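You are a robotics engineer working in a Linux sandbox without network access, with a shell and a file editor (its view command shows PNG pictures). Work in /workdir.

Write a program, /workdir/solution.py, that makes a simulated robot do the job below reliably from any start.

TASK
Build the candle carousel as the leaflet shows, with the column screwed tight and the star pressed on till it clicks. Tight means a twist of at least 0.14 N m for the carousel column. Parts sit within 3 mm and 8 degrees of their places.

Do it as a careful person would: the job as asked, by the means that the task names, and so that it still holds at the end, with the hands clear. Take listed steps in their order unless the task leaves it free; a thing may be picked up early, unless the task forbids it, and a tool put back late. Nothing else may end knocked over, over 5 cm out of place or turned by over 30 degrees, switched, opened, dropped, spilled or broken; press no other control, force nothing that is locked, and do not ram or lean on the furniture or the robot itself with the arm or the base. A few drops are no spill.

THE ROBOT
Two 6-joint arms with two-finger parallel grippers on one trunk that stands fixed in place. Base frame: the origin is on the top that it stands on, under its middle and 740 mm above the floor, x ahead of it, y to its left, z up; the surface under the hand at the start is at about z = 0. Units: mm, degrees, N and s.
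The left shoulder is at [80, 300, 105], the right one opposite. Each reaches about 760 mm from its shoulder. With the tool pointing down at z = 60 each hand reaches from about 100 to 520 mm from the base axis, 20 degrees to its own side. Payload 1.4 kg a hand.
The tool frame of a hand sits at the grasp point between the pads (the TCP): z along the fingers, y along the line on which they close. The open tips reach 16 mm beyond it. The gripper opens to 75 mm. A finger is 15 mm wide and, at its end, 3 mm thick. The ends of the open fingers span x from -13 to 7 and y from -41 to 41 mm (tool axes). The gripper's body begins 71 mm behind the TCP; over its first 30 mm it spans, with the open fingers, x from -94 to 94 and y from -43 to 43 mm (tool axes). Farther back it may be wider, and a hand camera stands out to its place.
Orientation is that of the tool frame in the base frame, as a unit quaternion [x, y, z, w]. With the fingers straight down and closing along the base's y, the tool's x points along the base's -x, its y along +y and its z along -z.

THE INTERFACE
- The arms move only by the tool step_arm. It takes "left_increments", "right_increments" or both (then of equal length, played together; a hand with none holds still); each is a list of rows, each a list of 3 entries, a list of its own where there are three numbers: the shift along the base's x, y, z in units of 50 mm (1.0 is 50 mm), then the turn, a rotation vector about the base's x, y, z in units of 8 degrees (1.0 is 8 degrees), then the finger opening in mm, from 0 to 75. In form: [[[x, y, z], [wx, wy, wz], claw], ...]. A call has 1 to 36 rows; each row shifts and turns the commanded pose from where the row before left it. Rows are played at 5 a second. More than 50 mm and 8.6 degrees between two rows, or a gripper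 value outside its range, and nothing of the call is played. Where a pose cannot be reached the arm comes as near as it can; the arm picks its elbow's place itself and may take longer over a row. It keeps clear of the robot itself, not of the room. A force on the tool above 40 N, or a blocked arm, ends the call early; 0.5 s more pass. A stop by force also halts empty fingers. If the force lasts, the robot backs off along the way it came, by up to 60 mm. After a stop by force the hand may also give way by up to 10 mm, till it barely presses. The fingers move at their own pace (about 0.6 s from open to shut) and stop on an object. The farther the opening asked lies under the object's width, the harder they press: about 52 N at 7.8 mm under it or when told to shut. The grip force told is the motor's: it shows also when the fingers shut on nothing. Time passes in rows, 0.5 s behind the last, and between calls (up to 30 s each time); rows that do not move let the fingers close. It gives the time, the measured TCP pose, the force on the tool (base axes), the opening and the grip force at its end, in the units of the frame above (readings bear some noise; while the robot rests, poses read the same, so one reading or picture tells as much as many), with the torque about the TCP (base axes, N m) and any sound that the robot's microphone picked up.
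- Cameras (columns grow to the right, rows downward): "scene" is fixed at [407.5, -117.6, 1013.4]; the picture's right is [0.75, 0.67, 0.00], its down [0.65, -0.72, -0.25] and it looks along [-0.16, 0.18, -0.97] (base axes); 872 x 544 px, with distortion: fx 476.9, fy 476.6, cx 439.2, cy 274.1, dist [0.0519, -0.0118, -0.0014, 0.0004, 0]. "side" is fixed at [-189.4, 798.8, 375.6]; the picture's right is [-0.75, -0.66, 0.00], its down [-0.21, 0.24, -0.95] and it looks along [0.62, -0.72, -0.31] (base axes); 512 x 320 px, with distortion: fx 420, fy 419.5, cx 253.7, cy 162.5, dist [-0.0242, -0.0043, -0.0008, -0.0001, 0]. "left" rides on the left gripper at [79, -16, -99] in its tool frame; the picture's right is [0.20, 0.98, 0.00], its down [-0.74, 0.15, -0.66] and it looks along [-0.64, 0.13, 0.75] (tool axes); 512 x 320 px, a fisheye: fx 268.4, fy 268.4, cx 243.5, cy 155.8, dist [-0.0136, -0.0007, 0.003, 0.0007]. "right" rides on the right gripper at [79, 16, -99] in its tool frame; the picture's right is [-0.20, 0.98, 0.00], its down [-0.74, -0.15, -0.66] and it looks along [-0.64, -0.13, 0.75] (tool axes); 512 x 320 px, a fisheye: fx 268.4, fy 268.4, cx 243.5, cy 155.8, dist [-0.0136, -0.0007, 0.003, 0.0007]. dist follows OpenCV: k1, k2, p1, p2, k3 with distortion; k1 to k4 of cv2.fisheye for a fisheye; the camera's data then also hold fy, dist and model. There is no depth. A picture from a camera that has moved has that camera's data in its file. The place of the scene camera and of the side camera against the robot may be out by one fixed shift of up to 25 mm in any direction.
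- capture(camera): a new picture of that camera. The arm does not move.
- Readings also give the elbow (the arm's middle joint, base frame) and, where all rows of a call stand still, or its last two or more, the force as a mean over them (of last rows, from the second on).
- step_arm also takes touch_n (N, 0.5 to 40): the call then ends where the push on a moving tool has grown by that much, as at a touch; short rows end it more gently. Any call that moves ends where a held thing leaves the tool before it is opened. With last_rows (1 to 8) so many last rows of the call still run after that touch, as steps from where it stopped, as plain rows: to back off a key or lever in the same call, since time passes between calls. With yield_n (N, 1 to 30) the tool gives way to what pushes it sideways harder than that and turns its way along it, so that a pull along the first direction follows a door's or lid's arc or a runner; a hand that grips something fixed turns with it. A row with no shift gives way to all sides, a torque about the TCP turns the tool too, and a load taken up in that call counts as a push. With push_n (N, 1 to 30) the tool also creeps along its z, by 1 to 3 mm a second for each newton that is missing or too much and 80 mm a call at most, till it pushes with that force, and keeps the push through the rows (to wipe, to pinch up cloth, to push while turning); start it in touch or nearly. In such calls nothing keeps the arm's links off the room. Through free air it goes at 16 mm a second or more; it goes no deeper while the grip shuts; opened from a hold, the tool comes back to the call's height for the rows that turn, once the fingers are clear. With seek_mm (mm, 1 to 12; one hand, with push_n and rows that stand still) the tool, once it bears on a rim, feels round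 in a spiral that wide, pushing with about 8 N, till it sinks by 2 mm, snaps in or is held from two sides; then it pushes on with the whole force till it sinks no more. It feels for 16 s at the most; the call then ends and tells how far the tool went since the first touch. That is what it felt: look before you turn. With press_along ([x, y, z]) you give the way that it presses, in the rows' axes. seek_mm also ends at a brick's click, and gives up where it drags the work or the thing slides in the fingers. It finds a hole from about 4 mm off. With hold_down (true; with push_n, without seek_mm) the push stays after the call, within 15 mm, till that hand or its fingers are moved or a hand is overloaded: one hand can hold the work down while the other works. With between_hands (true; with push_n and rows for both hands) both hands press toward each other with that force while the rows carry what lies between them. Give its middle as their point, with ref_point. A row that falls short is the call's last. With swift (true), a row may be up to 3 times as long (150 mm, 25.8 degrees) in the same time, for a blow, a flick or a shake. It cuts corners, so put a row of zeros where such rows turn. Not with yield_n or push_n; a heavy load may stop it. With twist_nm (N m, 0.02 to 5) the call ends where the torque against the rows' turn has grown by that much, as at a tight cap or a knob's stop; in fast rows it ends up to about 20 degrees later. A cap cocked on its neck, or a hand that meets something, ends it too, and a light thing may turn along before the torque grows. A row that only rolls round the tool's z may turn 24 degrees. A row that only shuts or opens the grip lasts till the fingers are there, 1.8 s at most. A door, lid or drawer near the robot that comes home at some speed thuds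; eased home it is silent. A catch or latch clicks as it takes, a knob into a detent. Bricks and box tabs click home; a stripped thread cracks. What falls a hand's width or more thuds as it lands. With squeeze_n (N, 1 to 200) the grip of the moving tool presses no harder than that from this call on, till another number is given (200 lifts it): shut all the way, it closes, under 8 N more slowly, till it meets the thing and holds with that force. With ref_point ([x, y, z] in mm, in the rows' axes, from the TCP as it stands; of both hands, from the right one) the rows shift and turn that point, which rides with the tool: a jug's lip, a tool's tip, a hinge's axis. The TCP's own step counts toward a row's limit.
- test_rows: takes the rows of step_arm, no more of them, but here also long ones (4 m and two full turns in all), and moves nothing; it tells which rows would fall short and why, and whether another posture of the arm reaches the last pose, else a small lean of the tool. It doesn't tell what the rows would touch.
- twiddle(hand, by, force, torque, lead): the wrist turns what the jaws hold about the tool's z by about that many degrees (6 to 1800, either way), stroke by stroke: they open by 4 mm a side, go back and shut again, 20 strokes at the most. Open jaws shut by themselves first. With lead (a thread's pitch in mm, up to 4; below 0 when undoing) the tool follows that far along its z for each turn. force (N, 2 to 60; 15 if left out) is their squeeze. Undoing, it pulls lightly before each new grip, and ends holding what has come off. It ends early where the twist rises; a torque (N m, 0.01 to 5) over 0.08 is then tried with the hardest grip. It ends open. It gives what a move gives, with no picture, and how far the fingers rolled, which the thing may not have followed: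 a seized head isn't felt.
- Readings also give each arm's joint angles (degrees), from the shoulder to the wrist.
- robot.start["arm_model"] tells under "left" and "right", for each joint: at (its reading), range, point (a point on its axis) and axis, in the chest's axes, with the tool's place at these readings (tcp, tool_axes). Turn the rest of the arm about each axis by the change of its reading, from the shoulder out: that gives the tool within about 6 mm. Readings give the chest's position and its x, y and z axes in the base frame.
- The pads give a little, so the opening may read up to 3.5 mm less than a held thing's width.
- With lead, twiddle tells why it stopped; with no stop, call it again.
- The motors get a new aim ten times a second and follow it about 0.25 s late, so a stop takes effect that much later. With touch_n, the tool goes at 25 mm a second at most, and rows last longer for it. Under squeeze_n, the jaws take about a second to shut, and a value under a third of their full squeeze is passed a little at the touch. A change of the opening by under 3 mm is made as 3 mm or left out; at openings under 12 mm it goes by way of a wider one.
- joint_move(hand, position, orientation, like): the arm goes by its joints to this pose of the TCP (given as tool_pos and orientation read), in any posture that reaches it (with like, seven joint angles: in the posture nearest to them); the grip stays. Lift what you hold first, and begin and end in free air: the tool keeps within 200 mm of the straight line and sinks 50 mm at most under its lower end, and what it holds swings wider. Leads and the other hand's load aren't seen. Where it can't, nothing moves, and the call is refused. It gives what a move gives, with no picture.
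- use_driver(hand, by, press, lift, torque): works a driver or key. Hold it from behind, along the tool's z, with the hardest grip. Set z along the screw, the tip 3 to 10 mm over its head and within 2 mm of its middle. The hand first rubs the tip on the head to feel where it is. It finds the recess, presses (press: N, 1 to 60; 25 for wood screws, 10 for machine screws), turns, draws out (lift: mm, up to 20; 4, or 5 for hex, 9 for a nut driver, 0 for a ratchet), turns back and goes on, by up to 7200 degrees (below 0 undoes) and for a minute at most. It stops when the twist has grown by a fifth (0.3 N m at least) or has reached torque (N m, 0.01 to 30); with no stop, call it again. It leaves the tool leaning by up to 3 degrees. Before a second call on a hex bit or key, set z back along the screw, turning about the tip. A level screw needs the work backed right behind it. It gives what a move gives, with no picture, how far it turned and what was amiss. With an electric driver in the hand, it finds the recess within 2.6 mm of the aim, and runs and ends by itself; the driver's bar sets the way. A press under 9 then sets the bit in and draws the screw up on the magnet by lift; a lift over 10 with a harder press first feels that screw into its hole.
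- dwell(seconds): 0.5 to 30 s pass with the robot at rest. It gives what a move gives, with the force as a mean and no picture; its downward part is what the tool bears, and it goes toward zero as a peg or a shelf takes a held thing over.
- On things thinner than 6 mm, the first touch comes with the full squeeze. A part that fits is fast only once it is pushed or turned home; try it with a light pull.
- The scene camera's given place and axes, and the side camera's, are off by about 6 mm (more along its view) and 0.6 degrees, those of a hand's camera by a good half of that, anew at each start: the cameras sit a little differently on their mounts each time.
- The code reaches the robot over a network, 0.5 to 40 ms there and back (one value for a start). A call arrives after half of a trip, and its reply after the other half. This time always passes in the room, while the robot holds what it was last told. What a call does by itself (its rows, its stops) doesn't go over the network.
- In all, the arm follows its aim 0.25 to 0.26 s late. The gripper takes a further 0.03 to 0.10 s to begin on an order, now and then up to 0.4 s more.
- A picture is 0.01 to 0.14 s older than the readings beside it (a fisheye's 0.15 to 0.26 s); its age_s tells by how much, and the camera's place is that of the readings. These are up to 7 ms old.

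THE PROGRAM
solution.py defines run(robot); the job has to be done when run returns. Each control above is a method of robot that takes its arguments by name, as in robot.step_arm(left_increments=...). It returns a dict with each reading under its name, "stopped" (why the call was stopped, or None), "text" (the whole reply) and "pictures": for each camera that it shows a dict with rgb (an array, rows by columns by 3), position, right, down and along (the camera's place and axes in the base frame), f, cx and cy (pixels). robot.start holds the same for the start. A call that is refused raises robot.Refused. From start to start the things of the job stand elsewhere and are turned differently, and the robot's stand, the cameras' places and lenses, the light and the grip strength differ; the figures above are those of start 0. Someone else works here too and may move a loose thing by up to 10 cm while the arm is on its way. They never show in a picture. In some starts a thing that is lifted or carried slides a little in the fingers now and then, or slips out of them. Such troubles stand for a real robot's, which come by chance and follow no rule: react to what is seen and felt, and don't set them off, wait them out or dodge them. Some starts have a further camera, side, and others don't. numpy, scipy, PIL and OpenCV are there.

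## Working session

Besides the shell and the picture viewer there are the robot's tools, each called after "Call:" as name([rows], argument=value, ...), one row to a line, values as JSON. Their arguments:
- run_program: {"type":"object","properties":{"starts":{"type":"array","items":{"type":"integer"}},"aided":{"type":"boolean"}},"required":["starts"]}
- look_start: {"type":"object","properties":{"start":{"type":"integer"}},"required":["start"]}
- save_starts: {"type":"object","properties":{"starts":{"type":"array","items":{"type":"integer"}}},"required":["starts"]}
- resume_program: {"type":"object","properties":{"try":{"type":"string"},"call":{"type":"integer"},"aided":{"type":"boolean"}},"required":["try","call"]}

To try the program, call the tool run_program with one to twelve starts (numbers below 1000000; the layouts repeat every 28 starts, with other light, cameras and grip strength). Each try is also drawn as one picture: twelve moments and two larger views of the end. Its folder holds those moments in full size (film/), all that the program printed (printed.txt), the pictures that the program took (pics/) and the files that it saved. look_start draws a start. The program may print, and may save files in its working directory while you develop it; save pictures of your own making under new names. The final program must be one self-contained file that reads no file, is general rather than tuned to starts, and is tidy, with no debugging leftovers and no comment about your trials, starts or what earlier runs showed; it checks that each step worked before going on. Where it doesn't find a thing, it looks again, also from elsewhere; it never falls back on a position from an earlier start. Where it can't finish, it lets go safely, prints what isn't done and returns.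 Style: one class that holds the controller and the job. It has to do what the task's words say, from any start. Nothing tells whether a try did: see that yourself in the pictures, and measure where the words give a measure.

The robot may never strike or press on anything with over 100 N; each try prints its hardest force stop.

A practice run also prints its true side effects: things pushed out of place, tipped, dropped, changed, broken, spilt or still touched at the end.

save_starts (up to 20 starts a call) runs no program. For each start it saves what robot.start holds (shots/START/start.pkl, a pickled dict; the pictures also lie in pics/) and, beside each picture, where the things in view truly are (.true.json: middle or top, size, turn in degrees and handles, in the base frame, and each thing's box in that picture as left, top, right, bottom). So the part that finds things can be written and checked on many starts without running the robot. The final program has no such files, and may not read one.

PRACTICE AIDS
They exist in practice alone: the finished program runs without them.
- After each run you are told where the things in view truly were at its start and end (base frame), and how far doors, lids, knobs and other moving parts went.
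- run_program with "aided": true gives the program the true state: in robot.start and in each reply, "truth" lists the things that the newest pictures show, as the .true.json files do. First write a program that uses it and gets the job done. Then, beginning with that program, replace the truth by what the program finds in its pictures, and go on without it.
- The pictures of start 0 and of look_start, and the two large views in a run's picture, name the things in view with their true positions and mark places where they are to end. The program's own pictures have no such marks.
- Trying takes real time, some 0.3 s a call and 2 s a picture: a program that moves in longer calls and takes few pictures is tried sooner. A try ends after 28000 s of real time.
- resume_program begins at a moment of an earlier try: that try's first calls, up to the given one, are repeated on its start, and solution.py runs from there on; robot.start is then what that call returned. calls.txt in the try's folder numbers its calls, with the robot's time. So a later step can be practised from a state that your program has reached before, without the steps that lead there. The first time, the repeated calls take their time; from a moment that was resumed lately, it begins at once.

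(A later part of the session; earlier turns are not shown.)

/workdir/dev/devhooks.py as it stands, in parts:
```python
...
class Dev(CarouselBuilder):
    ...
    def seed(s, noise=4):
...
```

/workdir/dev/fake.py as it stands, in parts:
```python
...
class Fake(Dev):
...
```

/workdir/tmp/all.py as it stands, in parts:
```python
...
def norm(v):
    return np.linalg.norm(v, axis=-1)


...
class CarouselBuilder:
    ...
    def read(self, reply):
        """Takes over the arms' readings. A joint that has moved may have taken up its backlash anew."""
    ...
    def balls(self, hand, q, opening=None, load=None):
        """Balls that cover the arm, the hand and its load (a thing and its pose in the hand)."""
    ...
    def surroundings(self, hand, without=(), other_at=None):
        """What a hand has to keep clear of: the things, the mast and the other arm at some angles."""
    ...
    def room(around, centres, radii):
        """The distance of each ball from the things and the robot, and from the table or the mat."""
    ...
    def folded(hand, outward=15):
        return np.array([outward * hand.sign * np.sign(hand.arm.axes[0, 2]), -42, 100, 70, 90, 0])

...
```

```bash
cd /workdir && cat src/c_see.py src/d_move.py
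```

```text
class CarouselBuilder:
    """The controller and the job."""

    def __init__(self, robot):
        self.robot = robot
        self.covariance = np.zeros((0, 0))
        self.things, self.mat, self.heard = [], None, 0
        self.hands = self.left, self.right = self.add_hand("left"), self.add_hand("right")
        self.read(robot.start)
        for hand in self.hands:
            hand.aim = forward(hand.arm, hand.q)[0]
        picture = robot.start["pictures"]["scene"]
        u, _, v = np.linalg.svd(np.transpose([picture["right"], picture["down"], picture["along"]]))
        self.scene = self.add_node("scene", None, frame(picture["position"], u @ v), (15, 15, 15, 0.6, 0.6, 0.6))

    # ------------------------------------------------------------ what is believed

    def add_states(self, spreads):
        count = len(self.covariance)
        self.covariance = np.pad(self.covariance, (0, len(spreads)))
        slots = np.arange(count, len(self.covariance))
        self.covariance[slots, slots] = np.square(spreads)
        return slots

    def add_node(self, name, parent, local, spreads, kind=None):
        """A frame that hangs on a parent frame, with an uncertain pose."""
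        return Record(name=name, parent=parent, local=local, slots=self.add_states(spreads), kind=kind, arm=None)

    def add_hand(self, name):
        """An arm: its base and tool frames, and its joints' offsets, sag and backlash are uncertain."""
        start = self.robot.start
        arm = arm_from(start["arm_model"][name], np.array(start["chest position"]))
        base = self.add_node(name + " base", None, np.eye(4), np.ones(6))
        self.loosen(base, (3, 3, 3, 0.4, 0.4, 0.4), arm.points[0], afresh=True)
        hand = self.add_node(name + " hand", base, np.eye(4), (1, 1, 1, 1, 1, 1))
        hand.arm, hand.side, hand.sign = arm, name, np.sign(arm.points[0, 1])
        hand.errors = np.zeros((3, 6))
        hand.error_slots = self.add_states(np.r_[np.full(6, 2.0), np.full(6, 0.25), BACKLASH])
        hand.eye = self.add_node(name, hand, MOUNTS[name], (4, 4, 4, 0.35, 0.35, 0.35))
        hand.q, hand.held, hand.friction, hand.opening = None, None, FRICTION.copy(), 75.0
        return hand

    def add_thing(self, kind, pose):
        number = sum(thing.kind is KINDS[kind] for thing in self.things)
        thing = self.add_node(f"{kind} {number + 1}" if number else kind, None, pose, np.ones(6), KINDS[kind])
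        self.things.append(thing)
        return thing

    def loosen(self, node, spreads, pivot=None, afresh=False):
        """Adds to the uncertainty of a node's pose, turning about a pivot in its parent's frame."""
        lever = np.eye(6)
        if pivot is not None:
            lever[:3, 3:] = skew(pivot - node.local[:3, 3]) * RAD
        if afresh:
            self.covariance[node.slots] = self.covariance[:, node.slots] = 0
        self.covariance[np.ix_(node.slots, node.slots)] += lever * np.square(spreads) @ lever.T

    def locate(self, node, change):
        """A node's pose after a change of the state, and the twist that each state gives it."""
        if node is None:
            return np.eye(4), np.zeros((6, len(change)))
        T, twists = self.locate(node.parent, change)
        if node.arm:
            offset, sag, play = node.errors + change[node.error_slots].reshape(3, 6)
            tool, points, axes = forward(node.arm, node.q + offset + sag * node.loads + play)
            axes = axes @ T[:3, :3].T
            joints = np.vstack([np.cross(carry(T, points), axes).T * RAD, axes.T])
            twists[:, node.error_slots] = np.hstack([joints, joints * node.loads, joints])
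            T = T @ tool
        R = T[:3, :3]
        T = T @ nudge(node.local, change[node.slots])
        twists[:3, node.slots[:3]] = twists[3:, node.slots[3:]] = R
        twists[:3, node.slots[3:]] = skew(T[:3, 3]) @ R * RAD
        return T, twists

    def pose(self, node):
        return self.locate(node, np.zeros(len(self.covariance)))[0]

    def attach(self, thing, parent, pose):
        thing.parent, thing.local = parent, inv(self.pose(parent)) @ pose

    def rides_on(self, thing, node):
        return thing is not None and (thing is node or self.rides_on(thing.parent, node))

    def read(self, reply):
        """Takes over the arms' readings. A joint that has moved may have taken up its backlash anew."""
        for hand in self.hands:
            q = np.delete(reply[hand.side + "_joint angles"], 2)
            tool = forward(hand.arm, q)[0]
            R = Rotation.from_quat(reply[hand.side + "_orientation"]).as_matrix()
            miss = np.r_[reply[hand.side + "_tool_pos"] - tool[:3, 3], rotvec(R @ tool[:3, :3].T)]
            J = jacobian(hand.arm, q, tool[:3, 3])
            q = q + np.linalg.solve(J.T @ J + 3 * np.eye(6), J.T @ miss)
            if hand.q is not None:
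                kept, slots = np.exp(-abs(q - hand.q) / 1.0), hand.error_slots[12:]
                hand.errors[2] *= kept
                self.covariance[slots] *= kept[:, None]
                self.covariance[:, slots] *= kept
                self.covariance[slots, slots] += (1 - kept ** 2) * BACKLASH ** 2
            hand.q, hand.loads = q, loads(hand.arm, q)
            hand.gap, hand.force = reply[hand.side + "_opening"], np.array(reply[hand.side + "_contact_force"])
            hand.torque = np.array(reply[hand.side + "_torque"])
        return reply

    # ------------------------------------------------------------ seeing

    def view(self, eye):
        picture = self.robot.capture(camera=eye.name)["pictures"][eye.name]
        image = cv2.GaussianBlur(255 * (picture["rgb"].astype(np.float32) / 255) ** 0.8, (0, 0), 0.6)
        return Record(eye=eye, picture=picture, image=image, maps=None,
                      grippers={hand.name: gripper(-hand.sign, hand.gap) for hand in self.hands})

    def screens(self, view, change):
        """The bodies that can hide others, each with its node and pose."""
        return [(node, node.kind.body if node.kind else view.grippers[node.name], self.locate(node, change)[0])
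                for node in [*self.hands, *self.things] if node.kind is not KINDS["mat"]]

    def edges(self, view, camera, node, T, screens, spacing=3.0):
        """The points and tangents of a node's edges that the camera should see when it is at T."""
        body = node.kind.body if node.kind else view.grippers[node.name]
        eye = carry(inv(T), camera[:3, 3])
        distance = max(norm(eye - body.middle), 60)
        points, tangents, normals = outline(body, eye, spacing * distance / view.picture["f"])
        local = carry(inv(camera) @ T, points)
        seen = inside(view.picture, project(view.picture, local)) & (local[:, 2] > 0.45 * norm(local))
        probes = points + 0.12 * normals
        for other, screen, at in [(None, body, T)] + [s for s in screens if s[0] is not node] if node.kind else []:
            M = inv(at) @ T
            seen[seen] = ~hidden(screen, carry(M, eye), carry(M, probes[seen]))
        return carry(T, points[seen]), tangents[seen] @ T[:3, :3].T

    @staticmethod
    def imaged(view, camera, points, tangents):
        """The pixels and normals of edge points, and how the pixels follow the points."""
        local = carry(inv(camera), points)
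        pixels = project(view.picture, local[:, None] + np.vstack([np.zeros(3), 0.01 * camera[:3, :3]]))
        flow = (pixels[:, 1:] - pixels[:, :1]) / 0.01
        return pixels[:, 0], unit(np.einsum("nk,nkj->nj", tangents, flow))[:, ::-1] * [1, -1], flow

    def refine(self, views, nodes, change=None, reach=6.0, rounds=6):
        """Fits the state to the edges in the views; it changes nothing."""
        prior = np.linalg.inv(self.covariance)
        change = np.zeros(len(prior)) if change is None else change.copy()
        edges, reaches = {}, {}
        for step in range(rounds):
            information, pull, tally = prior.copy(), -prior @ change, {node.name: np.zeros(2) for node in nodes}
            placed = {node.name: self.locate(node, change) for node in nodes}
            for view in views:
                camera, camera_twists = self.locate(view.eye, change)
                screens = self.screens(view, change) if step in (0, rounds - 3) else None
                for node in nodes:
                    key, (T, twists) = (view.eye.name, node.name), placed[node.name]
                    if screens:
                        points, tangents = self.edges(view, camera, node, T, screens)
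                        edges[key] = carry(inv(T), points), tangents @ T[:3, :3]
                    if len(edges[key][0]) < 6:
                        continue
                    points, twists = carry(T, edges[key][0]), twists - camera_twists
                    pixels, normals, flow = self.imaged(view, camera, points, edges[key][1] @ T[:3, :3].T)
                    slope = np.einsum("nkj,nj->nk", flow, normals)
                    J = np.c_[slope, np.cross(points, slope) * RAD]
                    doubt = np.sqrt(np.mean(np.sum(J @ (twists @ self.covariance @ twists.T) * J, 1)))
                    within = reaches.setdefault(key, np.clip(2 * doubt, 1.5, reach)) ** max(1 - step / (rounds - 2), 0)
                    offset, clear = match(view.image, pixels, normals, within)
                    weight = clear / (1 + (offset / 0.6 / within) ** 2) / (1.2 * within ** 2) / (1 + clear.sum() / 150)
                    information += twists.T @ (J.T * weight @ J) @ twists
                    pull += twists.T @ (J.T @ (weight * offset))
                    tally[node.name] += clear @ (abs(offset) < 0.9), len(offset)
            change += np.linalg.solve(information, pull)
        return Record(change=change, information=information, surprise=change @ prior @ change,
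                      scores={name: hits / max(count, 20) for name, (hits, count) in tally.items()},
                      counts={name: count for name, (_, count) in tally.items()})

    def accept(self, fit):
        for hand in self.hands:
            hand.errors += fit.change[hand.error_slots].reshape(3, 6)
        for node in [self.scene, *self.things] + [n for hand in self.hands for n in (hand, hand.parent, hand.eye)]:
            node.local = nudge(node.local, fit.change[node.slots])
        covariance = np.linalg.inv(fit.information)
        self.covariance = (covariance + covariance.T) / 2

    def scan(self, view, node, T, changes, pivot=None, screens=()):
        """How well the picture's edges bear out each small change of a node's pose T."""
        if view.maps is None:
            view.maps = edge_maps(view.image)
        camera = self.pose(view.eye)
        points, tangents = self.edges(view, camera, node, T, screens)
        if len(points) < 12:
            return np.zeros(len(changes))
        chosen = np.linspace(0, len(points) - 1, min(len(points), 90)).astype(int)
        pixels, normals, flow = self.imaged(view, camera, points[chosen], tangents[chosen])
        levers = points[chosen] - (T[:3, 3] if pivot is None else pivot)
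        flow = np.concatenate([flow, np.cross(levers[:, :, None], flow, axis=1) * RAD], 1).astype(np.float32)
        u, v = ((changes.astype(np.float32) @ flow[..., k].T + (pixels[:, k] + 0.5).astype(np.float32)).astype(np.int32)
                for k in (0, 1))
        direction = np.round(np.arctan2(normals[:, 1], normals[:, 0]) / np.pi * 12).astype(int) % 12
        _, height, width = view.maps.shape
        return view.maps[direction, v.clip(0, height - 1), u.clip(0, width - 1)].mean(1)

    def regain(self, views, node, changes, pivot=None, beside=()):
        """Looks for a node among changes of its pose (world axes) and returns the best fit."""
        still = np.zeros(len(self.covariance))
        T, to_parent = self.pose(node), inv(self.pose(node.parent))
        pivot = T[:3, 3] if pivot is None else pivot
        ratings = sum(self.scan(view, node, T, changes, pivot, self.screens(view, still)) for view in views)
        fits = []
        for _ in range(3):
            best = changes[ratings.argmax()]
            ratings[norm(changes - best) < 5] = -1
            moved = to_parent @ nudge(frame(pivot), best) @ frame(-pivot) @ T
            change = still.copy()
            change[node.slots] = np.r_[moved[:3, 3] - node.local[:3, 3], rotvec(moved[:3, :3] @ node.local[:3, :3].T)]
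            fits.append(self.refine(views, [node, *beside], change, 4.0, 8))
        return max(fits, key=lambda fit: fit.scores[node.name])

    def observe(self, views, *wanted):
        """Updates the state from the wanted things and those around them; tells which wanted ones fit."""
        eyes = np.array([self.pose(view.eye)[:3, 3] for view in views])
        nodes = list(wanted)
        for thing in self.things:
            near = norm(eyes - self.pose(thing)[:3, 3]).min() < 380
            if thing not in wanted and (near or thing is self.mat) and thing.kind is not KINDS["leaflet"]:
                nodes.append(thing)
            if thing.parent is None:
                self.loosen(thing, (0.1, 0.1, 0.01, 0.01, 0.01, 0.05))
        fit = self.refine(views, nodes)
        seen = [node for node in nodes if fit.scores[node.name] > node.kind.clear]
        if any(fit.counts[node.name] for node in nodes if node not in seen):
            fit = self.refine(views, seen, fit.change, 2.0, 4)
        self.accept(fit)
        return [node for node in wanted if node in seen]

    # ------------------------------------------------------------ room to move

    def angles(self, hand, T):
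        """The joint readings at which the hand is truly at T."""
        offset, sag, play = hand.errors
        q = inverse(hand.arm, inv(hand.parent.local) @ T @ inv(hand.local)) - offset - play
        return q - sag * loads(hand.arm, q)

    def balls(self, hand, q, opening=None, load=None):
        """Balls that cover the arm, the hand and its load (a thing and its pose in the hand)."""
        opening = hand.gap if opening is None else opening
        offset, sag, _ = hand.errors
        tool, points, axes = forward(hand.arm, q + offset + sag * loads(hand.arm, q))
        finger = FINGER_BALLS + (0, opening / 2, 0, 0)
        own = [finger, finger * (1, -1, 1, 1), PALM_BALLS, CAMERA_BALLS * (1, -hand.sign, 1, 1)]
        if load is not None:
            skin = carry(load[1], load[0].kind.body.skin)
            own.append(np.c_[skin, np.ones(len(skin))][::len(skin) // 40 + 1])
        own = np.vstack(own)
        links = [points[..., a, :] + t * (points[..., a + 1, :] - points[..., a, :])
                 for a, t in [(0, 0), *product((1, 2), (0, 0.2, 0.4, 0.6, 0.8)), (3, 0), (3, 1)]]
        centres = np.concatenate([carry(tool @ hand.local, own[:, :3]), np.stack(links, -2)], -2)
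        return carry(hand.parent.local, centres), np.r_[own[:, 3], np.full(len(links), 43.0)]

    def other(self, hand):
        return self.right if hand is self.left else self.left

    def load(self, hand):
        return hand.held and (hand.held, hand.held.local)

    def surroundings(self, hand, without=(), other_at=None):
        """What a hand has to keep clear of: the things, the mast and the other arm at some angles."""
        skins = [carry(self.pose(thing), thing.kind.body.skin) for thing in self.things
                 if thing.parent not in self.hands and thing is not self.mat and thing not in without]
        other = self.other(hand)
        centres, radii = self.balls(other, np.atleast_2d(other.q if other_at is None else other_at), 75, self.load(other))
        kept = (radii > 11) | (np.arange(len(radii)) % 8 == 0)
        robot = np.c_[centres[:, kept].reshape(-1, 3), np.tile(radii[kept], len(centres)) + 18]
        return Record(tree=cKDTree(np.vstack(skins + [[(0, 0, -99)]])), robot=robot,
                      mat=inv(self.pose(self.mat)) if self.mat else None)

    @staticmethod
    def room(around, centres, radii):
        """The distance of each ball from the things and the robot, and from the table or the mat."""
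        things = around.tree.query(centres, distance_upper_bound=85)[0]
        mast = norm(centres[..., :2]) - 55
        flat = centres.reshape(-1, 3)
        squares = np.sum(flat ** 2, 1)[:, None] - 2 * flat @ around.robot[:, :3].T + np.sum(around.robot[:, :3] ** 2, 1)
        robot = (np.sqrt(abs(squares)) - around.robot[:, 3]).min(1).reshape(things.shape)
        ground = centres[..., 2] - 8
        if around.mat is not None:
            beyond = abs(carry(around.mat, centres) - (0, 0, 4)) - (400, 150, 4)
            ground = np.minimum(centres[..., 2], norm(np.maximum(beyond, 0)) + np.minimum(beyond.max(-1), 0))
        return np.minimum(np.minimum(things, robot), mast) - radii, ground - radii

    def clearance(self, hand, q, around, opening=None, load=None, low=False):
        """The least room round the arm at some angles. With low, the fingers may all but touch the table."""
        centres, radii = self.balls(hand, q, opening, load)
        things, ground = self.room(around, centres[:, :-10], radii[:-10])
        elbow = self.room(around, centres[:, -10:], radii[-10:])[0]
        own = norm(centres[:, :-13, None] - centres[:, None, -13:-8]).min(2) - radii[:-13] - 55
        ground = ground * np.where(low & (radii[:-10] < 10), 4, 1)
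        return np.min([things.min(1), ground.min(1), elbow.min(1), own.min(1)], 0)

    @staticmethod
    def slack(hand, q):
        """How far the joints are from their limits."""
        return np.minimum(q - hand.arm.limits[0], hand.arm.limits[1] - q).min(-1)

    def strain(self, hand, poses, around, opening=None, load=None, low=False, wish=14.0):
        """The cost of each row of tool poses: infinite if one is out of reach or touches something."""
        q = self.angles(hand, poses)
        slack = self.slack(hand, q).min(-1)
        costs, fit = np.full(slack.shape, np.inf), slack > 3.5
        if fit.any():
            room = self.clearance(hand, q[fit].reshape(-1, 6), around, opening, load, low).reshape(fit.sum(), -1).min(1)
            wrist = np.sum(((q[fit][:, 0, 4:] - (90, 0)) / (45, 130)) ** 2, 1)
            costs[fit] = np.where(room > 2.5, np.maximum(1 - room / wish, 0) ** 2 * 6 + 8 / slack[fit] + wrist, np.inf)
        return costs

    def way(self, hand, a, b, step):
        """Angles from a to b, so close that no part of the hand goes more than a step between them."""
        moved = norm(np.diff(self.balls(hand, np.linspace(a, b, 4))[0], axis=0)).sum(0).max()
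        return np.linspace(a, b, int(max(moved / step, abs(b - a).max() / 6)) + 2)

    def route(self, hand, goal):
        """Corners of a free way in joint space from where the hand is to a goal."""
        around, load, start = self.surroundings(hand), self.load(hand), hand.q
        ends = self.clearance(hand, np.array([start, goal]), around, load=load)
        tips = forward(hand.arm, np.array([start, goal]))[0][:, :3, 3]
        dice = np.random.default_rng(0)
        size = dice.uniform(0.1, 1, (400, 1, 1))
        detours = np.array([start, goal]) + size * dice.normal((0, -22, -4, 6, 0, 0), (12, 20, 16, 18, 6, 10), (400, 2, 6))
        ways = [np.array([start, goal])] + [np.array([start, *detour, goal]) for detour in detours]
        ways += [np.array([start, detour[0] + dice.uniform() * (detour[1] - detour[0]), goal]) for detour in detours]
        ways = [way for way in ways if len(way) == 2 or self.slack(hand, way[1:-1]).min() > 4]
        ways.sort(key=lambda way: norm(np.diff(way, axis=0) * (6, 6, 5, 3, 2, 1)).sum() + 15 * len(way))
        for margin, corners in product((24, 12), ways):
            for step in (60, 10):
                q = np.vstack([self.way(hand, a, b, step) for a, b in zip(corners, corners[1:])])
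                away = norm(forward(hand.arm, q)[0][:, None, :3, 3] - tips)
                needed = np.minimum((ends - 2 + 0.15 * away).min(1), margin)
                if (self.clearance(hand, q, around, load=load) < needed).any():
                    break
            else:
                return corners
        raise RuntimeError(f"no free way for the {hand.name}")

    # ------------------------------------------------------------ moving

    def play(self, hand, commands, **options):
        """Sends commanded joint angles as rows; returns why it stopped, if it did."""
        rows = []
        for T in forward(hand.arm, np.array(commands))[0]:
            shift, spin = T[:3, 3] - hand.aim[:3, 3], rotvec(T[:3, :3] @ hand.aim[:3, :3].T)
            count = int(max(norm(shift) / 48, norm(spin) / 8.4)) + 1
            rows += [[(shift / count / 50).tolist(), (spin / count / 8).tolist(), float(hand.opening)]] * count
            hand.aim = T
        for first in range(0, len(rows), 36):
            reply = self.read(self.robot.step_arm(**{hand.side + "_increments": rows[first:first + 36]}, **options))
            self.heard += reply["text"].lower().count("click")
            if reply["stopped"] or any("out of reach" in key for key in reply):
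                hand.aim = forward(hand.arm, hand.q)[0]
                return reply["stopped"] or "out of reach"
        return None

    def follow(self, hand, path, extra=0.0, free=True, **options):
        """Takes the joints along a path, leading each by its friction, and then lets the lead go."""
        start, heading, commands = hand.q, np.zeros(6), []
        for before, q in zip([start, *path], path):
            heading = np.where(abs(q - before) > 0.01, np.sign(q - before), heading)
            if not commands:
                commands.append(before + heading * hand.friction * 0.8)
            commands.append(q + heading * (hand.friction + extra))
        stopped = self.play(hand, np.clip(commands + commands[-1:] + [path[-1]], *hand.arm.limits), **options)
        miss = path[-1] - hand.q
        if free and (stopped or abs(miss).max() > 4):
            hand.aim = forward(hand.arm, hand.q)[0]
            raise RuntimeError(f"the {hand.name} was held up: {stopped}")
        if free:
            miss = np.where(abs(path[-1] - start) > 1.2, miss, 0).clip(-1, 1)
            hand.friction = (hand.friction + 0.1 * miss * heading).clip(0.6 * FRICTION, 1.6 * FRICTION)
            hand.aim = forward(hand.arm, path[-1] - 0.2 * miss)[0]
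        return stopped

    def travel(self, hand, goal):
        """Goes round everything to some joint angles."""
        if abs(goal - hand.q).max() < 1.5:
            return
        corners, path = self.route(hand, goal), []
        for a, b in zip(corners, corners[1:]):
            t = np.linspace(0, 1, len(self.way(hand, a, b, 32)) + 1)[1:, None]
            path += list(a + (b - a) * (t - np.sin(2 * np.pi * t) / 9))
        self.follow(hand, path)

    def slide(self, hand, T, step=8.0, **options):
        """Takes the hand straight to a pose."""
        start = self.pose(hand)
        change = np.r_[T[:3, 3] - start[:3, 3], rotvec(T[:3, :3] @ start[:3, :3].T)]
        count = int(max(norm(change[:3]) / step, norm(change[3:]) / 5)) + 2
        path = self.angles(hand, np.array([nudge(start, change * t) for t in np.linspace(0, 1, count + 1)[1:]]))
        if self.slack(hand, path).min() < 0.5:
            raise RuntimeError(f"out of the {hand.name}'s reach")
        return self.follow(hand, path, **options)

    def trim(self, hand, goal, point, weights, tries=8):
        """Steps single joints till the weighted error of a point in the hand is under 1 in every row.

        A joint that moves sticks again a little off its aim, so as few are moved as will do.
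        Returns whether it had to move.
        """
        extra, choices = np.zeros(6), grid(*[(0, 1)] * 6)[1:]
        for attempt in range(tries):
            J = weights @ jacobian(hand.arm, hand.q, carry(forward(hand.arm, hand.q)[0], point))
            error = J @ (goal - hand.q)
            if abs(error).max() < 1:
                return attempt > 0
            used = J * choices[:, None]
            across = np.swapaxes(used, 1, 2)
            steps = np.linalg.solve(across @ used + 0.05 * np.eye(6), (across @ error)[..., None])[..., 0]
            costs = np.sum((error - steps @ J.T) ** 2, 1) + 0.4 * choices @ np.sum((J * SCATTER) ** 2, 0)
            step, before = steps[costs.argmin()], hand.q
            self.follow(hand, before + np.outer((1 / 3, 2 / 3, 1), step), extra)
            extra = np.where((step != 0) & (abs(hand.q - before) < 0.08), extra + 0.15, 0)
        return True

    def grip(self, hand, opening, **options):
        hand.opening = opening
        rows = [[[0, 0, 0], [0, 0, 0], float(opening)]] * (1 if opening else 4)
        self.read(self.robot.step_arm(**{hand.side + "_increments": rows}, **options))

    @staticmethod
    def folded(hand, outward=15):
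        return np.array([outward * hand.sign * np.sign(hand.arm.axes[0, 2]), -42, 100, 70, 90, 0])

    def park(self, hand, outward=15):
        """Folds an arm up and turns it away from the work."""
        self.travel(hand, self.folded(hand, outward))

    def watch(self, hand, target, distances, elevations, across=None, worker_at=None, without=()):
        """Brings a hand's camera to a place with a free view of a point, if so wished across a direction."""
        towards = target - hand.arm.points[0]
        bearing = np.arctan2(towards[1], towards[0]) / RAD
        distance, elevation, azimuth = grid(distances, elevations, bearing + np.arange(-75, 76, 15)).T
        sights = (turn(azimuth) @ turn(elevation, (0, 1, 0)))[:, :3, 0]
        poses = pointing(azimuth + 8 * hand.sign, 60 - elevation)
        poses[:, :3, 3] = target - distance[:, None] * sights - poses[:, :3, :3] @ hand.eye.local[:3, 3]
        costs = self.strain(hand, poses[:, None], self.surroundings(hand, other_at=worker_at), load=self.load(hand), wish=35)
        around = self.surroundings(hand, without, worker_at)
        around.robot = around.robot[around.robot[:, 3] > 29] - (0, 0, 0, 18)
        rays = target - sights[:, None] * np.arange(25, 200, 8)[:, None]
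        costs += np.maximum(12 - self.room(around, rays, 0)[0].min(1), 0) / 2
        costs += abs(distance - distances[0]) / 50 + abs(elevation - elevations[0]) / 25
        if across is not None:
            costs += 6 * (unit(sights[:, :2]) @ unit(across[:2])) ** 2
        if not np.isfinite(costs.min()):
            raise RuntimeError(f"no place for the {hand.side} camera")
        self.travel(hand, self.angles(hand, poses[costs.argmin()]))
```

```bash
cd /workdir && cat src/e_find.py src/f_job.py; cat dev/devhooks.py dev/t_col.py dev/fake.py mk.sh ov.sh tmp/t9.py
```

```text
    # ------------------------------------------------------------ finding things

    def calibrate_eye(self, hand):
        """Finds how a camera sits on its hand from the edges of the fingers."""
        for opening in (75, 28):
            self.grip(hand, opening)
            view = self.view(hand.eye)
            start = np.zeros(len(self.covariance))
            if opening == 75:
                shifts = grid(*[np.arange(-10, 10.1, 1.0)] * 3, [0], [0], [0])
                ratings = self.scan(view, hand, self.pose(hand), shifts) - 2e-4 * norm(shifts) ** 2
                start[hand.eye.slots[:3]] = -shifts[ratings.argmax(), :3] @ self.pose(hand)[:3, :3]
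            fit = self.refine([view], [hand], start, 3.0, 8)
            if fit.scores[hand.name] > 0.3:
                self.accept(fit)

    def lay(self, thing):
        """Takes a thing as lying free, somewhere about where it is believed to be."""
        T = self.pose(thing)
        self.attach(thing, None, T)
        beyond = (abs(carry(inv(self.pose(self.mat)) @ T, thing.kind.body.skin)[:, :2]) - (400, 150)).max(1)
        if beyond.min() < 6 and beyond.max() > -6:
            spreads = (8, 8, 3, 10, 10, 10)
        else:
            spreads = (8, 8, 0.3, 0.5, 0.5, 10) if T[2, 2] > 0.9 else (8, 8, 1, 4, 4, 10)
        self.loosen(thing, spreads, carry(T, thing.kind.body.middle), afresh=True)

    def look(self, hands, *wanted):
        """Looks at some things and finds them again if they have shifted; fails if one isn't there."""
        views = [self.view(hand.eye) for hand in hands]
        seen = self.observe(views, *wanted)
        for thing in wanted:
            if thing not in seen and not self.recover(views, thing):
                raise RuntimeError(f"the {thing.name} is not where it was")

    def recover(self, views, thing):
        """Looks for a thing close to its believed pose: slid in the fingers, or shifted on its base."""
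        T, pivot = self.pose(thing), None
        if thing.parent in self.hands:
            tool = self.pose(thing.parent)
            pivot = carry(tool, PAD)
            changes = grid(np.arange(-12, 13), [0], np.arange(-12, 13), [0], np.arange(-24, 25, 2), [0])
            changes = (changes.reshape(-1, 3) @ tool[:3, :3].T).reshape(-1, 6)
            self.loosen(thing, (3, 0.3, 3, 1, 6, 3), PAD)
        else:
            step = np.clip(norm(self.pose(views[0].eye)[:3, 3] - T[:3, 3]) / 200, 1, 4)
            shifts = np.arange(-20, 21) * step
            changes = grid(shifts, shifts, [0], [0], [0], (-8, 0, 8) if thing.kind.period > 15 else [0])
            self.loosen(thing, (4, 4, 0.1, 0.1, 0.1, 3))
        fit = self.regain(views, thing, changes, pivot)
        if fit.scores[thing.name] < thing.kind.clear:
            return False
        self.accept(fit)
        return bool(self.observe(views, thing))

    def calibrate_arm(self, hand):
        """Learns an arm's errors by looking at the dish from several sides."""
        centre = self.pose(self.dish)[:3, 3]
        for distance, elevation, bearing in ((300, 45, 0), (230, 55, 60), (210, 25, -30), (210, 30, 30)):
            sight = rot(UP * (bearing + 90)) @ (centre - hand.arm.points[0])
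            self.watch(hand, centre, (distance, distance + 40), (elevation, elevation - 12), sight, without=[self.dish])
            self.look([hand], self.dish)

    # ------------------------------------------------------------ planning

    def grip_costs(self, hand, part, poses, around, lift, mask):
        """The cost of each grip (where the mask is set) on a part at each pose, with the way to and from it."""
        tools = poses[:, None] @ grips(part.kind)[mask]
        rows = np.stack([tools, tools @ frame(-45 * UP), frame(lift * UP) @ tools], 2)
        costs = np.full((len(poses),) + mask.shape, np.inf)
        costs[:, mask] = self.strain(hand, rows.reshape(-1, 3, 4, 4), around, part.kind.width + 18, low=True).reshape(len(poses), -1)
        return costs

    @staticmethod
    def pair(part, taking, giving):
        """The cheapest grip that serves both for taking a part and for giving it, the part's symmetry allowed."""
        fold = part.kind.period // 15
        alike = giving.min(0).reshape(len(taking), -1, fold).min(1)
        total = taking + np.tile(alike, 24 // fold)
        return total.min(), np.unravel_index(total.argmin(), total.shape)

    def plan(self, part, seat):
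        """Chooses a hand and a grip that bring a part to its seat, or else to a stop from where one can."""
        body = part.kind.body
        finger = FINGER_BALLS + (0, part.kind.width / 2 + 9, 0, 0)
        balls = np.vstack([finger, finger * (1, -1, 1, 1), PALM_BALLS])
        fitting = (cKDTree(body.skin).query(carry(grips(part.kind), balls[:, :3]))[0] - balls[:, 3]).min(-1) > 1.5
        here, seats = self.pose(part)[None], self.pose(seat.host) @ seat.poses
        plans, ends = [], []
        for hand in self.hands:
            around = self.surroundings(hand, [part], self.folded(self.other(hand)))
            taking = self.grip_costs(hand, part, here, around, 30, fitting)[0]
            giving = self.grip_costs(hand, part, seats, around, seat.entry + 14, fitting) + seat.tilt_costs[:, None]
            cost, grip = self.pair(part, taking, giving)
            plans.append((cost, hand, grip, None))
            ends.append((hand, around, taking, giving))
        if min(plan[0] for plan in plans) > 7:
            stops = self.stops(part)
            onward = np.full(len(stops), np.inf)
            for hand, around, _, giving in ends:
                fold = part.kind.period // 15
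                useful = np.tile(np.isfinite(giving.min(0)).reshape(len(fitting), -1, fold).any(1), 24 // fold) & fitting
                if useful.any():
                    costs = self.grip_costs(hand, part, stops, around, 30, useful)
                    onward = np.minimum(onward, [self.pair(part, taking, giving)[0] for taking in costs])
            best = np.argsort(onward)[:min(np.isfinite(onward).sum(), 30)]
            for (hand, around, taking, _), index in product(ends, best):
                if np.isfinite(taking).any():
                    fold = part.kind.period // 15
                    useful = np.tile(np.isfinite(taking).reshape(len(fitting), -1, fold).any(1), 24 // fold) & fitting
                    cost, grip = self.pair(part, taking, self.grip_costs(hand, part, stops[index][None], around, 30, useful))
                    plans.append((onward[index] + cost / 3 + 3, hand, grip, stops[index]))
        cost, hand, grip, stop = min(plans, key=lambda plan: plan[0])
        if not np.isfinite(cost):
            raise RuntimeError(f"no grip brings the {part.name} to its place")
        return hand, grips(part.kind)[grip], stop

    def stops(self, part):
        """Free places on the mat where a part can be put down, upright or lying as it does."""
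        body, mat = part.kind.body, self.pose(self.mat)
        dice = np.random.default_rng(1)
        tilts = dice.choice([0] + [part.kind.rests[0]] * 3, 600)
        poses = turn(dice.uniform(0, 360, 600)) @ turn(tilts, (1, 0, 0)) @ frame(-body.middle)
        poses[:, :3, 3] += carry(mat, dice.uniform((-390, -140, 8), (390, 140, 8), (600, 3)))
        poses[:, 2, 3] += mat[2, 3] + 8 - carry(poses, body.skin)[..., 2].min(1)
        skins = carry(poses, body.skin[::5])
        free = self.surroundings(self.left, [part]).tree.query(skins, distance_upper_bound=40)[0].min(1) > 25
        free &= (abs(carry(inv(mat), skins)[..., :2]) < (385, 135)).all((1, 2))
        free &= norm(poses[:, :2, 3] - self.pose(self.dish)[:2, 3]) > 110
        return poses[free][:70]

    def turned_to_suit(self, hand, poses, lift):
        """Of the poses in which the held part may be put down, the one that suits the arm best."""
        part = hand.held
        poses = (poses[:, None] @ turn(np.arange(0, 360, part.kind.period))).reshape(-1, 4, 4)
        tools = poses @ inv(part.local)
        rows = np.stack([tools, tools @ frame(-40 * UP), frame(lift * UP) @ tools], 1)
        around = self.surroundings(hand, other_at=self.folded(self.other(hand)))
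        costs = self.strain(hand, rows, around, part.kind.width + 16, low=True)
        return poses[costs.argmin()] if np.isfinite(costs.min()) else None

    # ------------------------------------------------------------ handling

    def pick(self, hand, part, grip):
        """Takes a part, looking at it on the way in, and lifts it."""
        self.park(self.other(hand))
        hand.opening = part.kind.width + 18
        self.travel(hand, self.angles(hand, self.pose(part) @ grip @ frame(-45 * UP)))
        self.look([hand], part)
        self.slide(hand, self.pose(part) @ grip @ frame(-16 * UP))
        self.look([hand], part)
        self.slide(hand, self.pose(part) @ grip @ frame(-3 * UP), 4)
        self.home_in(hand, part, grip)
        self.grip(hand, 0, squeeze_n=20)
        self.take_over(hand, part)
        self.slide(hand, frame(30 * UP) @ self.pose(hand), 5)
        self.check_hold(hand)
        self.look([hand], part)

    def home_in(self, hand, part, grip):
        """Trims the open hand into a grip."""
        weights = np.diag(1 / np.array([1.3, 1.3, 1.1, 2, 2, 2]))
        for _ in range(3):
            self.trim(hand, self.angles(hand, self.pose(part) @ grip), PAD, weights)
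            self.look([hand], part)
            if norm(carry(self.pose(hand), PAD) - carry(self.pose(part) @ grip, PAD)) < 2.2:
                return

    def take_over(self, hand, part):
        """Takes a part as held: the pads have drawn its axis into their middle plane."""
        hand.held = part
        self.attach(part, hand, self.pose(part))
        axis, origin = part.local[:3, 2], part.local[:3, 3]
        middle = origin + axis * ((PAD - origin) @ axis)
        part.local = frame(middle * (1, 0, 1), swing(axis, unit(axis * (1, 0, 1)))) @ frame(-middle) @ part.local
        self.loosen(part, (1, 0.3, 1, 0.7, 2, 2), PAD, afresh=True)
        self.check_hold(hand)

    def check_hold(self, hand):
        if not -4.5 < hand.gap - hand.held.kind.width < 3:
            raise RuntimeError(f"the {hand.held.name} is not in the {hand.name}")

    def release(self, hand, host=None):
        """Opens the fingers and draws them back."""
        part, hand.held = hand.held, None
        self.attach(part, host, self.pose(part))
        self.grip(hand, part.kind.width + 16)
        self.slide(hand, self.pose(hand) @ frame(-40 * UP), 6)

    def put_down(self, hand, stop):
        """Sets the held part down on the mat."""
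        part = hand.held
        suited = self.turned_to_suit(hand, stop[None], 30)
        tool = (stop if suited is None else suited) @ inv(part.local)
        self.travel(hand, self.angles(hand, frame(30 * UP) @ tool))
        self.look([hand], part)
        tool = (stop if suited is None else suited) @ inv(part.local)
        self.slide(hand, frame(7 * UP) @ tool)
        self.slide(hand, frame(-3 * UP) @ tool, 2.5, free=False)
        self.release(hand)
        self.lay(part)
        self.look([hand], part)

    def aim_of(self, hand, seat, height):
        """The hand's pose that has its part so high over the seat."""
        part = hand.held
        pose = self.pose(seat.host) @ seat.chosen @ frame(height * UP)
        if part.kind.period == 15:
            pose = pose @ turn(angle(pose[:3, 2], pose[:3, 0], self.pose(part)[:3, 0]))
        return pose @ inv(part.local)

    def offset(self, part, seat):
        """Where a part's foot is against its seat."""
        return (inv(self.pose(seat.host) @ seat.chosen) @ self.pose(part))[:3, 3]

    def line_up(self, hand, seat):
        """Trims the hand till the shoulder alone would lower its part into the seat's mouth."""
        part = hand.held
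        for _ in range(14):
            self.loosen(part, (0.3, 0.1, 0.3, 0.15, 0.4, 0.3), PAD)
            self.look(self.hands, seat.host, part)
            self.check_hold(hand)
            goal, mouth = self.angles(hand, self.aim_of(hand, seat, seat.entry - 0.5)), carry(part.local, seat.mouth * UP)
            arc = jacobian(hand.arm, goal, carry(forward(hand.arm, goal)[0], mouth))[:3, 1]
            goal[1] += 7 / arc[2]
            weights = np.eye(6)
            weights[:2, 2] = -arc[:2] / arc[2]
            weights /= np.array([0.55, 0.55, 2.5, 1.1, 1.1, 2.5])[:, None]
            if not self.trim(hand, goal, mouth, weights, 5):
                return arc[2]
        raise RuntimeError(f"the {part.name} does not come into line")

    def insert(self, hand, seat):
        """Lowers the held part onto its seat."""
        part, other = hand.held, self.other(hand)
        pose = self.turned_to_suit(hand, self.pose(seat.host) @ seat.poses, seat.entry + 14)
        if pose is None:
            raise RuntimeError(f"the {part.name} sits badly in the {hand.name}")
        seat.chosen = inv(self.pose(seat.host)) @ pose
        way = self.angles(hand, frame(np.outer((seat.entry + 14, 0), UP)) @ pose @ inv(part.local))
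        target = carry(pose, (seat.entry + seat.mouth) * UP)
        sight = target - (frame(seat.entry * UP) @ pose @ inv(part.local) @ hand.eye.local)[:3, 3]
        self.watch(other, target, (220, 260, 300), (18, 30, 8, 42), sight, np.vstack([way, hand.q]), [seat.host])
        self.look([other], self.dish, seat.host)
        self.travel(hand, self.angles(hand, frame((seat.entry + 14) * UP) @ self.pose(seat.host) @ seat.chosen @ inv(part.local)))
        for _ in range(4):
            rate = self.line_up(hand, seat)
            drop = self.offset(part, seat)[2] - seat.entry + 3
            path = list(hand.q + np.outer(np.linspace(0.25, 1, 4), (0, -drop / rate, 0, 0, 0, 0)))
            deeper = [self.angles(hand, self.aim_of(hand, seat, seat.entry - depth)) for depth in (3, 5, 7, 9)]
            self.follow(hand, path + [path[-1] + q - deeper[0] for q in deeper[1:]], free=False)
            self.jostled(part)
            self.look(self.hands, seat.host, part)
            offset = self.offset(part, seat)
            if offset[2] < seat.entry - 2.5 and norm(offset[:2]) < 2:
                return
            self.slide(hand, self.aim_of(hand, seat, seat.entry + 9), 4, free=False)
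        raise RuntimeError(f"the {part.name} does not go in")

    def jostled(self, part):
        """After a touch, the part may have given in the fingers and the carousel may have shifted."""
        self.loosen(part, (0.7, 0.2, 0.7, 0.5, 1.5, 1), PAD)
        self.loosen(self.dish, (0.8, 0.8, 0.05, 0.15, 0.15, 0.7))

    def lower(self, hand, seat):
        """Guides a part that has entered down to its seat."""
        part = hand.held
        for _ in range(8):
            height = self.offset(part, seat)[2]
            if height < 1.5:
                return
            self.slide(hand, self.aim_of(hand, seat, height - 25 if height > 32 else -3), 4, free=False)
            self.jostled(part)
            self.look(self.hands, seat.host, part)

    def fetch(self, part, seat):
        """Gets a part into a hand that can bring it to its seat."""
        for _ in range(4):
            hand, grip, stop = self.plan(part, seat)
            self.pick(hand, part, grip)
            if stop is None:
                return hand
            self.put_down(hand, stop)
        raise RuntimeError(f"the {part.name} can't be brought to its place")


# ================= development only =================
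import os, pickle, time, traceback, sys
np.set_printoptions(precision=2, suppress=True, linewidth=200)
TRUE = {'carousel dish':'dish','carousel column':'column','chime bell':'bell','carousel collar':'collar','bell yoke':'yoke','vane wheel':'wheel','top star':'star','short red candle':'candle','candle rack':'rack','blue prep board':'mat','carousel leaflet':'leaflet'}
class Spy:
    def __init__(s, robot, dev): s.r=robot; s.start=robot.start; s.dev=dev; s.Refused=robot.Refused; s.n=0; s.truth=robot.start.get('truth'); s.time=0
    def __getattr__(s, name):
        f=getattr(s.r,name)
        def call(**kw):
            rep=f(**kw); s.n+=1; s.last=rep; s.time=rep.get('time',s.time)
            if rep.get('truth'): s.truth=rep['truth']
            if name!='capture':
                odd=[l for l in rep['text'].split('\n') if l and not l.startswith(('time','left_','right_','chest','truth')) and 'allow a turn' not in l]
                if odd or rep['stopped']: s.dev.log('  reply',name,rep['stopped'],odd)
            return rep
        return call
class Dev(CarouselBuilder):
    def __init__(s, robot):
        s.f=open('log.txt','w'); s.depth=0; s.shots=0; os.makedirs('ov',exist_ok=True); s.views=None
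        super().__init__(Spy(robot,s))
    def log(s,*a):
        print(f'{s.robot.n:4d} {time.process_time():5.0f}',' '*s.depth,*a,file=s.f,flush=True)
    def true(s,*names):
        return [(t['name'].split()[-1],t['centre'],t['yaw'],t['tilt']) for t in s.robot.truth or [] if TRUE.get(t['name']) in names]
    def seed(s, noise=4):
        rng=np.random.default_rng(0)
        for t in sorted(s.robot.start['truth'],key=lambda t:t['name']!='blue prep board'):
            if t['name'] not in TRUE: continue
            k=TRUE[t['name']]; R=rot([0,0,t['yaw']])
            if k=='star' or t['tilt']>60: R=R@rot([t['tilt'],0,0])
            T=frame(np.array(t['centre'])-R[:,2]*t['size'][2]/2+np.r_[rng.normal(0,noise,2),0]*(k not in('mat','rack','candle')),R)
            th=s.add_thing(k,T)
            if k=='mat': s.mat=th; s.loosen(th,(4,4,.01,.01,.01,.7),afresh=True)
            else: s.lay(th)
            if k=='candle': s.loosen(th,(2,2,1,1,1,1),afresh=True)
            if k=='dish': s.dish=th
    def of(s,k): return [t for t in s.things if t.kind is KINDS[k]]
    def view(s,eye):
        v=super().view(eye); v.n=s.robot.n; return v
    def refine(s,views,nodes,*a,**k):
        fit=super().refine(views,nodes,*a,**k); fit.views=views; fit.nodes=nodes; s.fits.append(fit) if hasattr(s,'fits') else None; return fit
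    def draw(s,views,tag=''):
        for v in views:
            z=2; im=cv2.resize(v.picture['rgb'][:,:,::-1],None,fx=z,fy=z,interpolation=cv2.INTER_CUBIC); cam=s.pose(v.eye); sc=s.screens(v,np.zeros(len(s.covariance)))
            for n in s.things+([v.eye.parent] if tag=='f' else []):
                P,_=s.edges(v,cam,n,s.pose(n),sc,4)
                for u in project(v.picture,carry(inv(cam),P)): cv2.circle(im,tuple(np.round(((u+.5)*z-.5)*8).astype(int).tolist()),6,(255,0,255) if n.parent not in s.hands else (0,255,0),-1,cv2.LINE_AA,3)
            cv2.imwrite(f'ov/{v.n:04d}{v.eye.name[0]}.jpg',im if v.eye.name=='scene' else im[::-1,::-1],[1,85])
    def look(s,hands,*wanted):
        s.fits=[]
        try: return super().look(hands,*wanted)
        finally:
            if s.fits:
                f=s.fits[0]; s.draw(f.views)
                s.log('look',' '.join(f"{n}:{f.scores[n]:.2f}/{int(f.counts[n])}" for n in f.scores if f.counts[n] and (n in [w.name for w in wanted] or f.scores[n]<.4)),f'sur {f.surprise:.0f}',
                      *([f'REGAIN',np.array([max(g.scores.values(),default=0) for g in s.fits[2:]])] if len(s.fits)>2 else []))
    def calibrate_eye(s,hand):
        s.fits=[]; super().calibrate_eye(hand); s.draw(s.fits[-1].views,'f')
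        s.log('eye',hand.side,np.array([f.scores[hand.name] for f in s.fits]),hand.eye.local[:3,3]-MOUNTS[hand.side][:3,3])
    def trim(s,hand,goal,point,weights,tries=8):
        e=lambda: weights@jacobian(hand.arm,hand.q,carry(forward(hand.arm,hand.q)[0],point))@(goal-hand.q)
        e0=e(); n=s.robot.n; r=super().trim(hand,goal,point,weights,tries); s.log('trim',e0.round(1),'->',e().round(1) if r else '',s.robot.n-n); return r
    def offset(s,part,seat):
        M=inv(s.pose(seat.host)@seat.chosen)@s.pose(part); s.log('offset',M[:3,3].round(1),'tilt',(M[:2,2]/RAD).round(1),'F',part.parent.force if part.parent in s.hands else '',s.true(part.name.split()[0])[:1] if part.kind is not KINDS['candle'] else ''); return M[:3,3]
    def plan(s,part,seat):
        h,g,stop=super().plan(part,seat); s.log('plan',part.name,h.side,'tilt',round(np.degrees(np.arccos(-g[2,2]))*np.sign(-g[2,0])),'stop',None if stop is None else (stop[:3,3].round(),stop[:3,2].round(1))); return h,g,stop
    def take_over(s,hand,part):
        try: super().take_over(hand,part)
        finally: s.log('grip',part.name,'gap',hand.gap,'pad in part',carry(inv(part.local),PAD).round(1))
def traced(name):
    f=getattr(Dev,name)
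    def g(s,*a,**k):
        s.log('>',name,*[x.name for x in a if hasattr(x,'name')]); s.depth+=1
        try: return f(s,*a,**k)
        except Exception as e:
            if not getattr(e,'told',0): s.log('!!',repr(e)); e.told=1
            raise
        finally: s.depth-=1
    setattr(Dev,name,g)
for n in 'pick put_down insert lower release calibrate_arm screw click mount find stroke steady'.split():
    if hasattr(Dev,n): traced(n)
def seat(host,poses,entry,mouth=0,best=35):
    return Record(host=host,poses=poses.reshape(-1,4,4),entry=entry,mouth=mouth,tilt_costs=((np.array((-20, -10, 0, 10, 20, 28, 35, 42, 50, 58, 66, 74, 82, 90))-best)/30.)**2)
def run(robot):
    s=Dev(robot)
    try:
        s.seed()
        for h in s.hands: s.park(h); s.calibrate_eye(h)
        for h in s.hands:
            s.calibrate_arm(h); s.park(h); s.log(h.errors[:2],h.parent.local[:3,3],s.pose(s.dish)[:3,3],s.true('dish'))
        col=s.of('column')[0]
        st=seat(s.dish,frame((0,0,14)),12)
        h=s.fetch(col,st); s.insert(h,st); s.lower(h,st)
    except Exception:
        s.log(traceback.format_exc())
import glob,sys,json,pickle,os,time
os.environ['OPENBLAS_NUM_THREADS']='1'
for f in sorted(glob.glob('/workdir/src/[a-f]_*.py'))[:0]: pass
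src=''.join(open(f).read() for f in sorted(glob.glob('/workdir/src/[a-f]_*.py')))+open('/workdir/dev/devhooks.py').read()
open('/workdir/tmp/all.py','w').write(src); exec(compile(src,'/workdir/tmp/all.py','exec'))
import re
def start_of(st):
    d=pickle.load(open(f'/workdir/shots/{st}/start.pkl','rb'))
    b=open('/workdir/all_truth.txt').read().split('-- ')[1:][st]; T=[]
    for l in b.strip().split('\n')[1:]:
        m=re.match(r'\s*(.*?) (\[.*?\]) (\[.*?\]) (\S+) (\S+)',l); T.append(dict(name=m[1],centre=eval(m[2]),size=eval(m[3]),yaw=float(m[4]),tilt=float(m[5])))
    d['truth']=T; return d
class Fake(Dev):
    def __init__(s,st,quiet=False):
        os.chdir('/workdir/tmp'); super().__init__(Record(start=start_of(st),Refused=Exception)); s.notes=[]
        if not quiet: s.f=sys.stdout
    def follow(s,hand,path,extra=0,free=True,**k):
        hand.q=np.array(path[-1]); hand.loads=loads(hand.arm,hand.q); hand.gap=hand.opening if hand.opening else hand.gap; s.robot.n+=1
    def grip(s,hand,opening,**k): hand.opening=opening; hand.gap=opening if opening else s.w
    def look(s,hands,*w): s.w=w[-1].kind.width if w and w[-1].kind.width else getattr(s,'w',8)
    def trim(s,hand,goal,*a,**k):
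        m=abs(goal-hand.q).max()>.01; s.follow(hand,[goal]); return m
    def offset(s,part,seat): return CarouselBuilder.offset(s,part,seat)
    def check_hold(s,h): pass
#!/bin/bash
cd /workdir; cat src/[a-f]_*.py dev/devhooks.py dev/$1.py > solution.py; python -m py_compile solution.py
#!/bin/bash
# ov.sh run scale cols n1 n2 ...
cd /workdir; python - "$@" <<'P'
import sys,glob; sys.path.insert(0,'dev')
from sheet import *
r=glob.glob('runs/'+sys.argv[1]+'*')[0]; fs=[f for n in sys.argv[4:] for f in sorted(glob.glob(f'{r}/ov/{int(n):04d}*.jpg'))]
sheet([cv2.imread(f) for f in fs],'tmp/a.png',int(sys.argv[3]),float(sys.argv[2]),[f[-9:-4] for f in fs])
P
exec(open('/workdir/dev/fake.py').read())
import cProfile,pstats
s=Fake(0); s.seed(0)
def go():
    for h in s.hands: s.park(h); s.log('parked',s.pose(h)[:3,3])
    for h in s.hands: s.calibrate_arm(h); s.park(h)
cProfile.run('go()','/tmp/p'); pstats.Stats('/tmp/p').sort_stats('cumtime').print_stats(14)
```

View /workdir/start0/pics/000_scene.png

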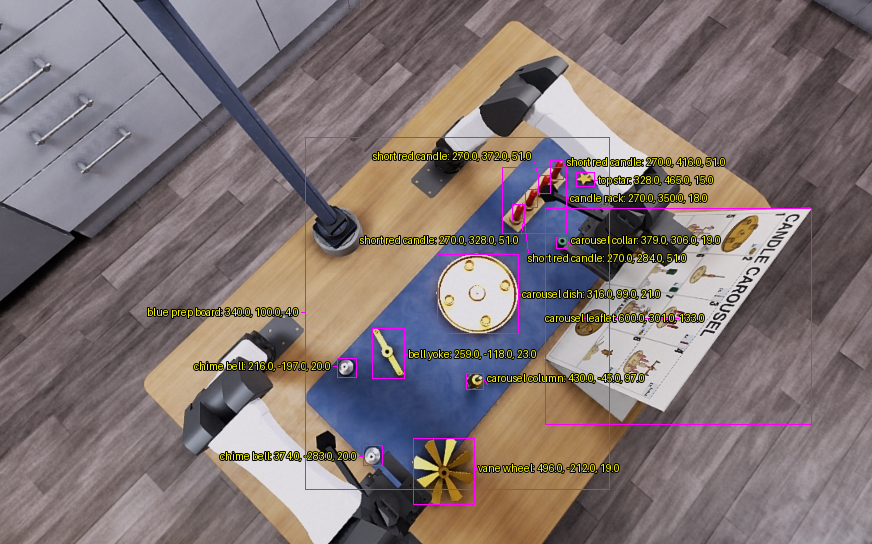

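View /workdir/start0/pics/000_side.png

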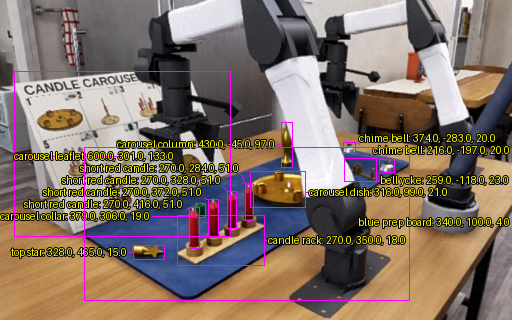

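```bash
cd /workdir && cat > tmp/t10.py <<'E'
exec(open('/workdir/dev/fake.py').read())
s=Fake(0); s.seed(0)
h=s.left
around=s.surroundings(h)
for q in (h.q, s.folded(h)):
    q=q[None]
    centres, radii = s.balls(h, q)
    things, ground = s.room(around, centres[:, :-10], radii[:-10])
    elbow = s.room(around, centres[:, -10:], radii[-10:])[0]
    own = norm(centres[:, :-13, None] - centres[:, None, -13:-8]).min(2) - radii[:-13] - 55
    print(q,things.min(),things.argmin(),ground.min(),ground.argmin(),elbow,own.min(),own.argmin(),len(radii))
    print(centres[0,-13:],radii[-13:])
print(h.arm.points,h.arm.axes,h.arm.limits,h.arm.tool)
E
python tmp/t10.py
```

```text
[[ 0.5  24.97 76.33 79.44 89.3   0.6 ]] 72.13720658144263 0 21.19999999999999 49 [[226.41 235.43 245.66 257.   286.2  319.46 355.89 394.79 435.62 467.93]] 103.56209511996062 45 62
[[ 60.1  300.1   64.2 ]
 [ 80.1  299.9  105.1 ]
 [102.39 299.7  152.98]
 [124.67 299.5  200.85]
 [146.96 299.3  248.73]
 [169.25 299.1  296.61]
 [191.54 298.9  344.48]
 [241.94 298.45 346.64]
 [292.34 298.01 348.8 ]
 [342.74 297.57 350.96]
 [393.14 297.13 353.11]
 [443.54 296.69 355.27]
 [482.11 296.39 280.86]] [43. 43. 43. 43. 43. 43. 43. 43. 43. 43. 43. 43. 43.]
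[[-15. -42. 100.  70.  90.   0.]] 201.54226135038624 51 21.19999999999999 49 [[189.16 180.74 176.64 177.06 176.63 180.68 189.02 201.3  217.05 264.91]] 84.36753961691574 45 62
[[ 60.1  300.1   64.2 ]
 [ 79.43 305.25 105.1 ]
 [ 45.29 296.1  144.34]
 [ 11.16 286.94 183.59]
 [-22.98 277.79 222.83]
 [-57.11 268.64 262.07]
 [-91.25 259.48 301.31]
 [-57.24 268.59 337.45]
 [-23.24 277.71 373.58]
 [ 10.77 286.82 409.72]
 [ 44.78 295.93 445.85]
 [ 78.78 305.04 481.99]
 [158.54 326.45 467.62]] [43. 43. 43. 43. 43. 43. 43. 43. 43. 43. 43. 43. 43.]
[[ 60.1  300.1   64.2 ]
 [ 80.1  300.07 105.1 ]
 [ 80.08 300.04 369.15]
 [ 20.14 300.03 614.17]
 [-19.38 300.07 688.09]
 [ 20.08 264.68 688.16]] [[ 0.  0. -1.]
 [-0.  1. -0.]
 [-0.  1.  0.]
 [-0.  1.  0.]
 [-1. -0. -0.]
 [-0.  1.  0.]] [[-148.  -88.    2.  -88.    2. -118.]
 [ 173.  118.  175.   88.  178.  118.]] [[  1.    -0.     0.    64.17]
 [  0.    -0.    -1.   133.72]
 [  0.     1.    -0.   688.16]
 [  0.     0.     0.     1.  ]]
```

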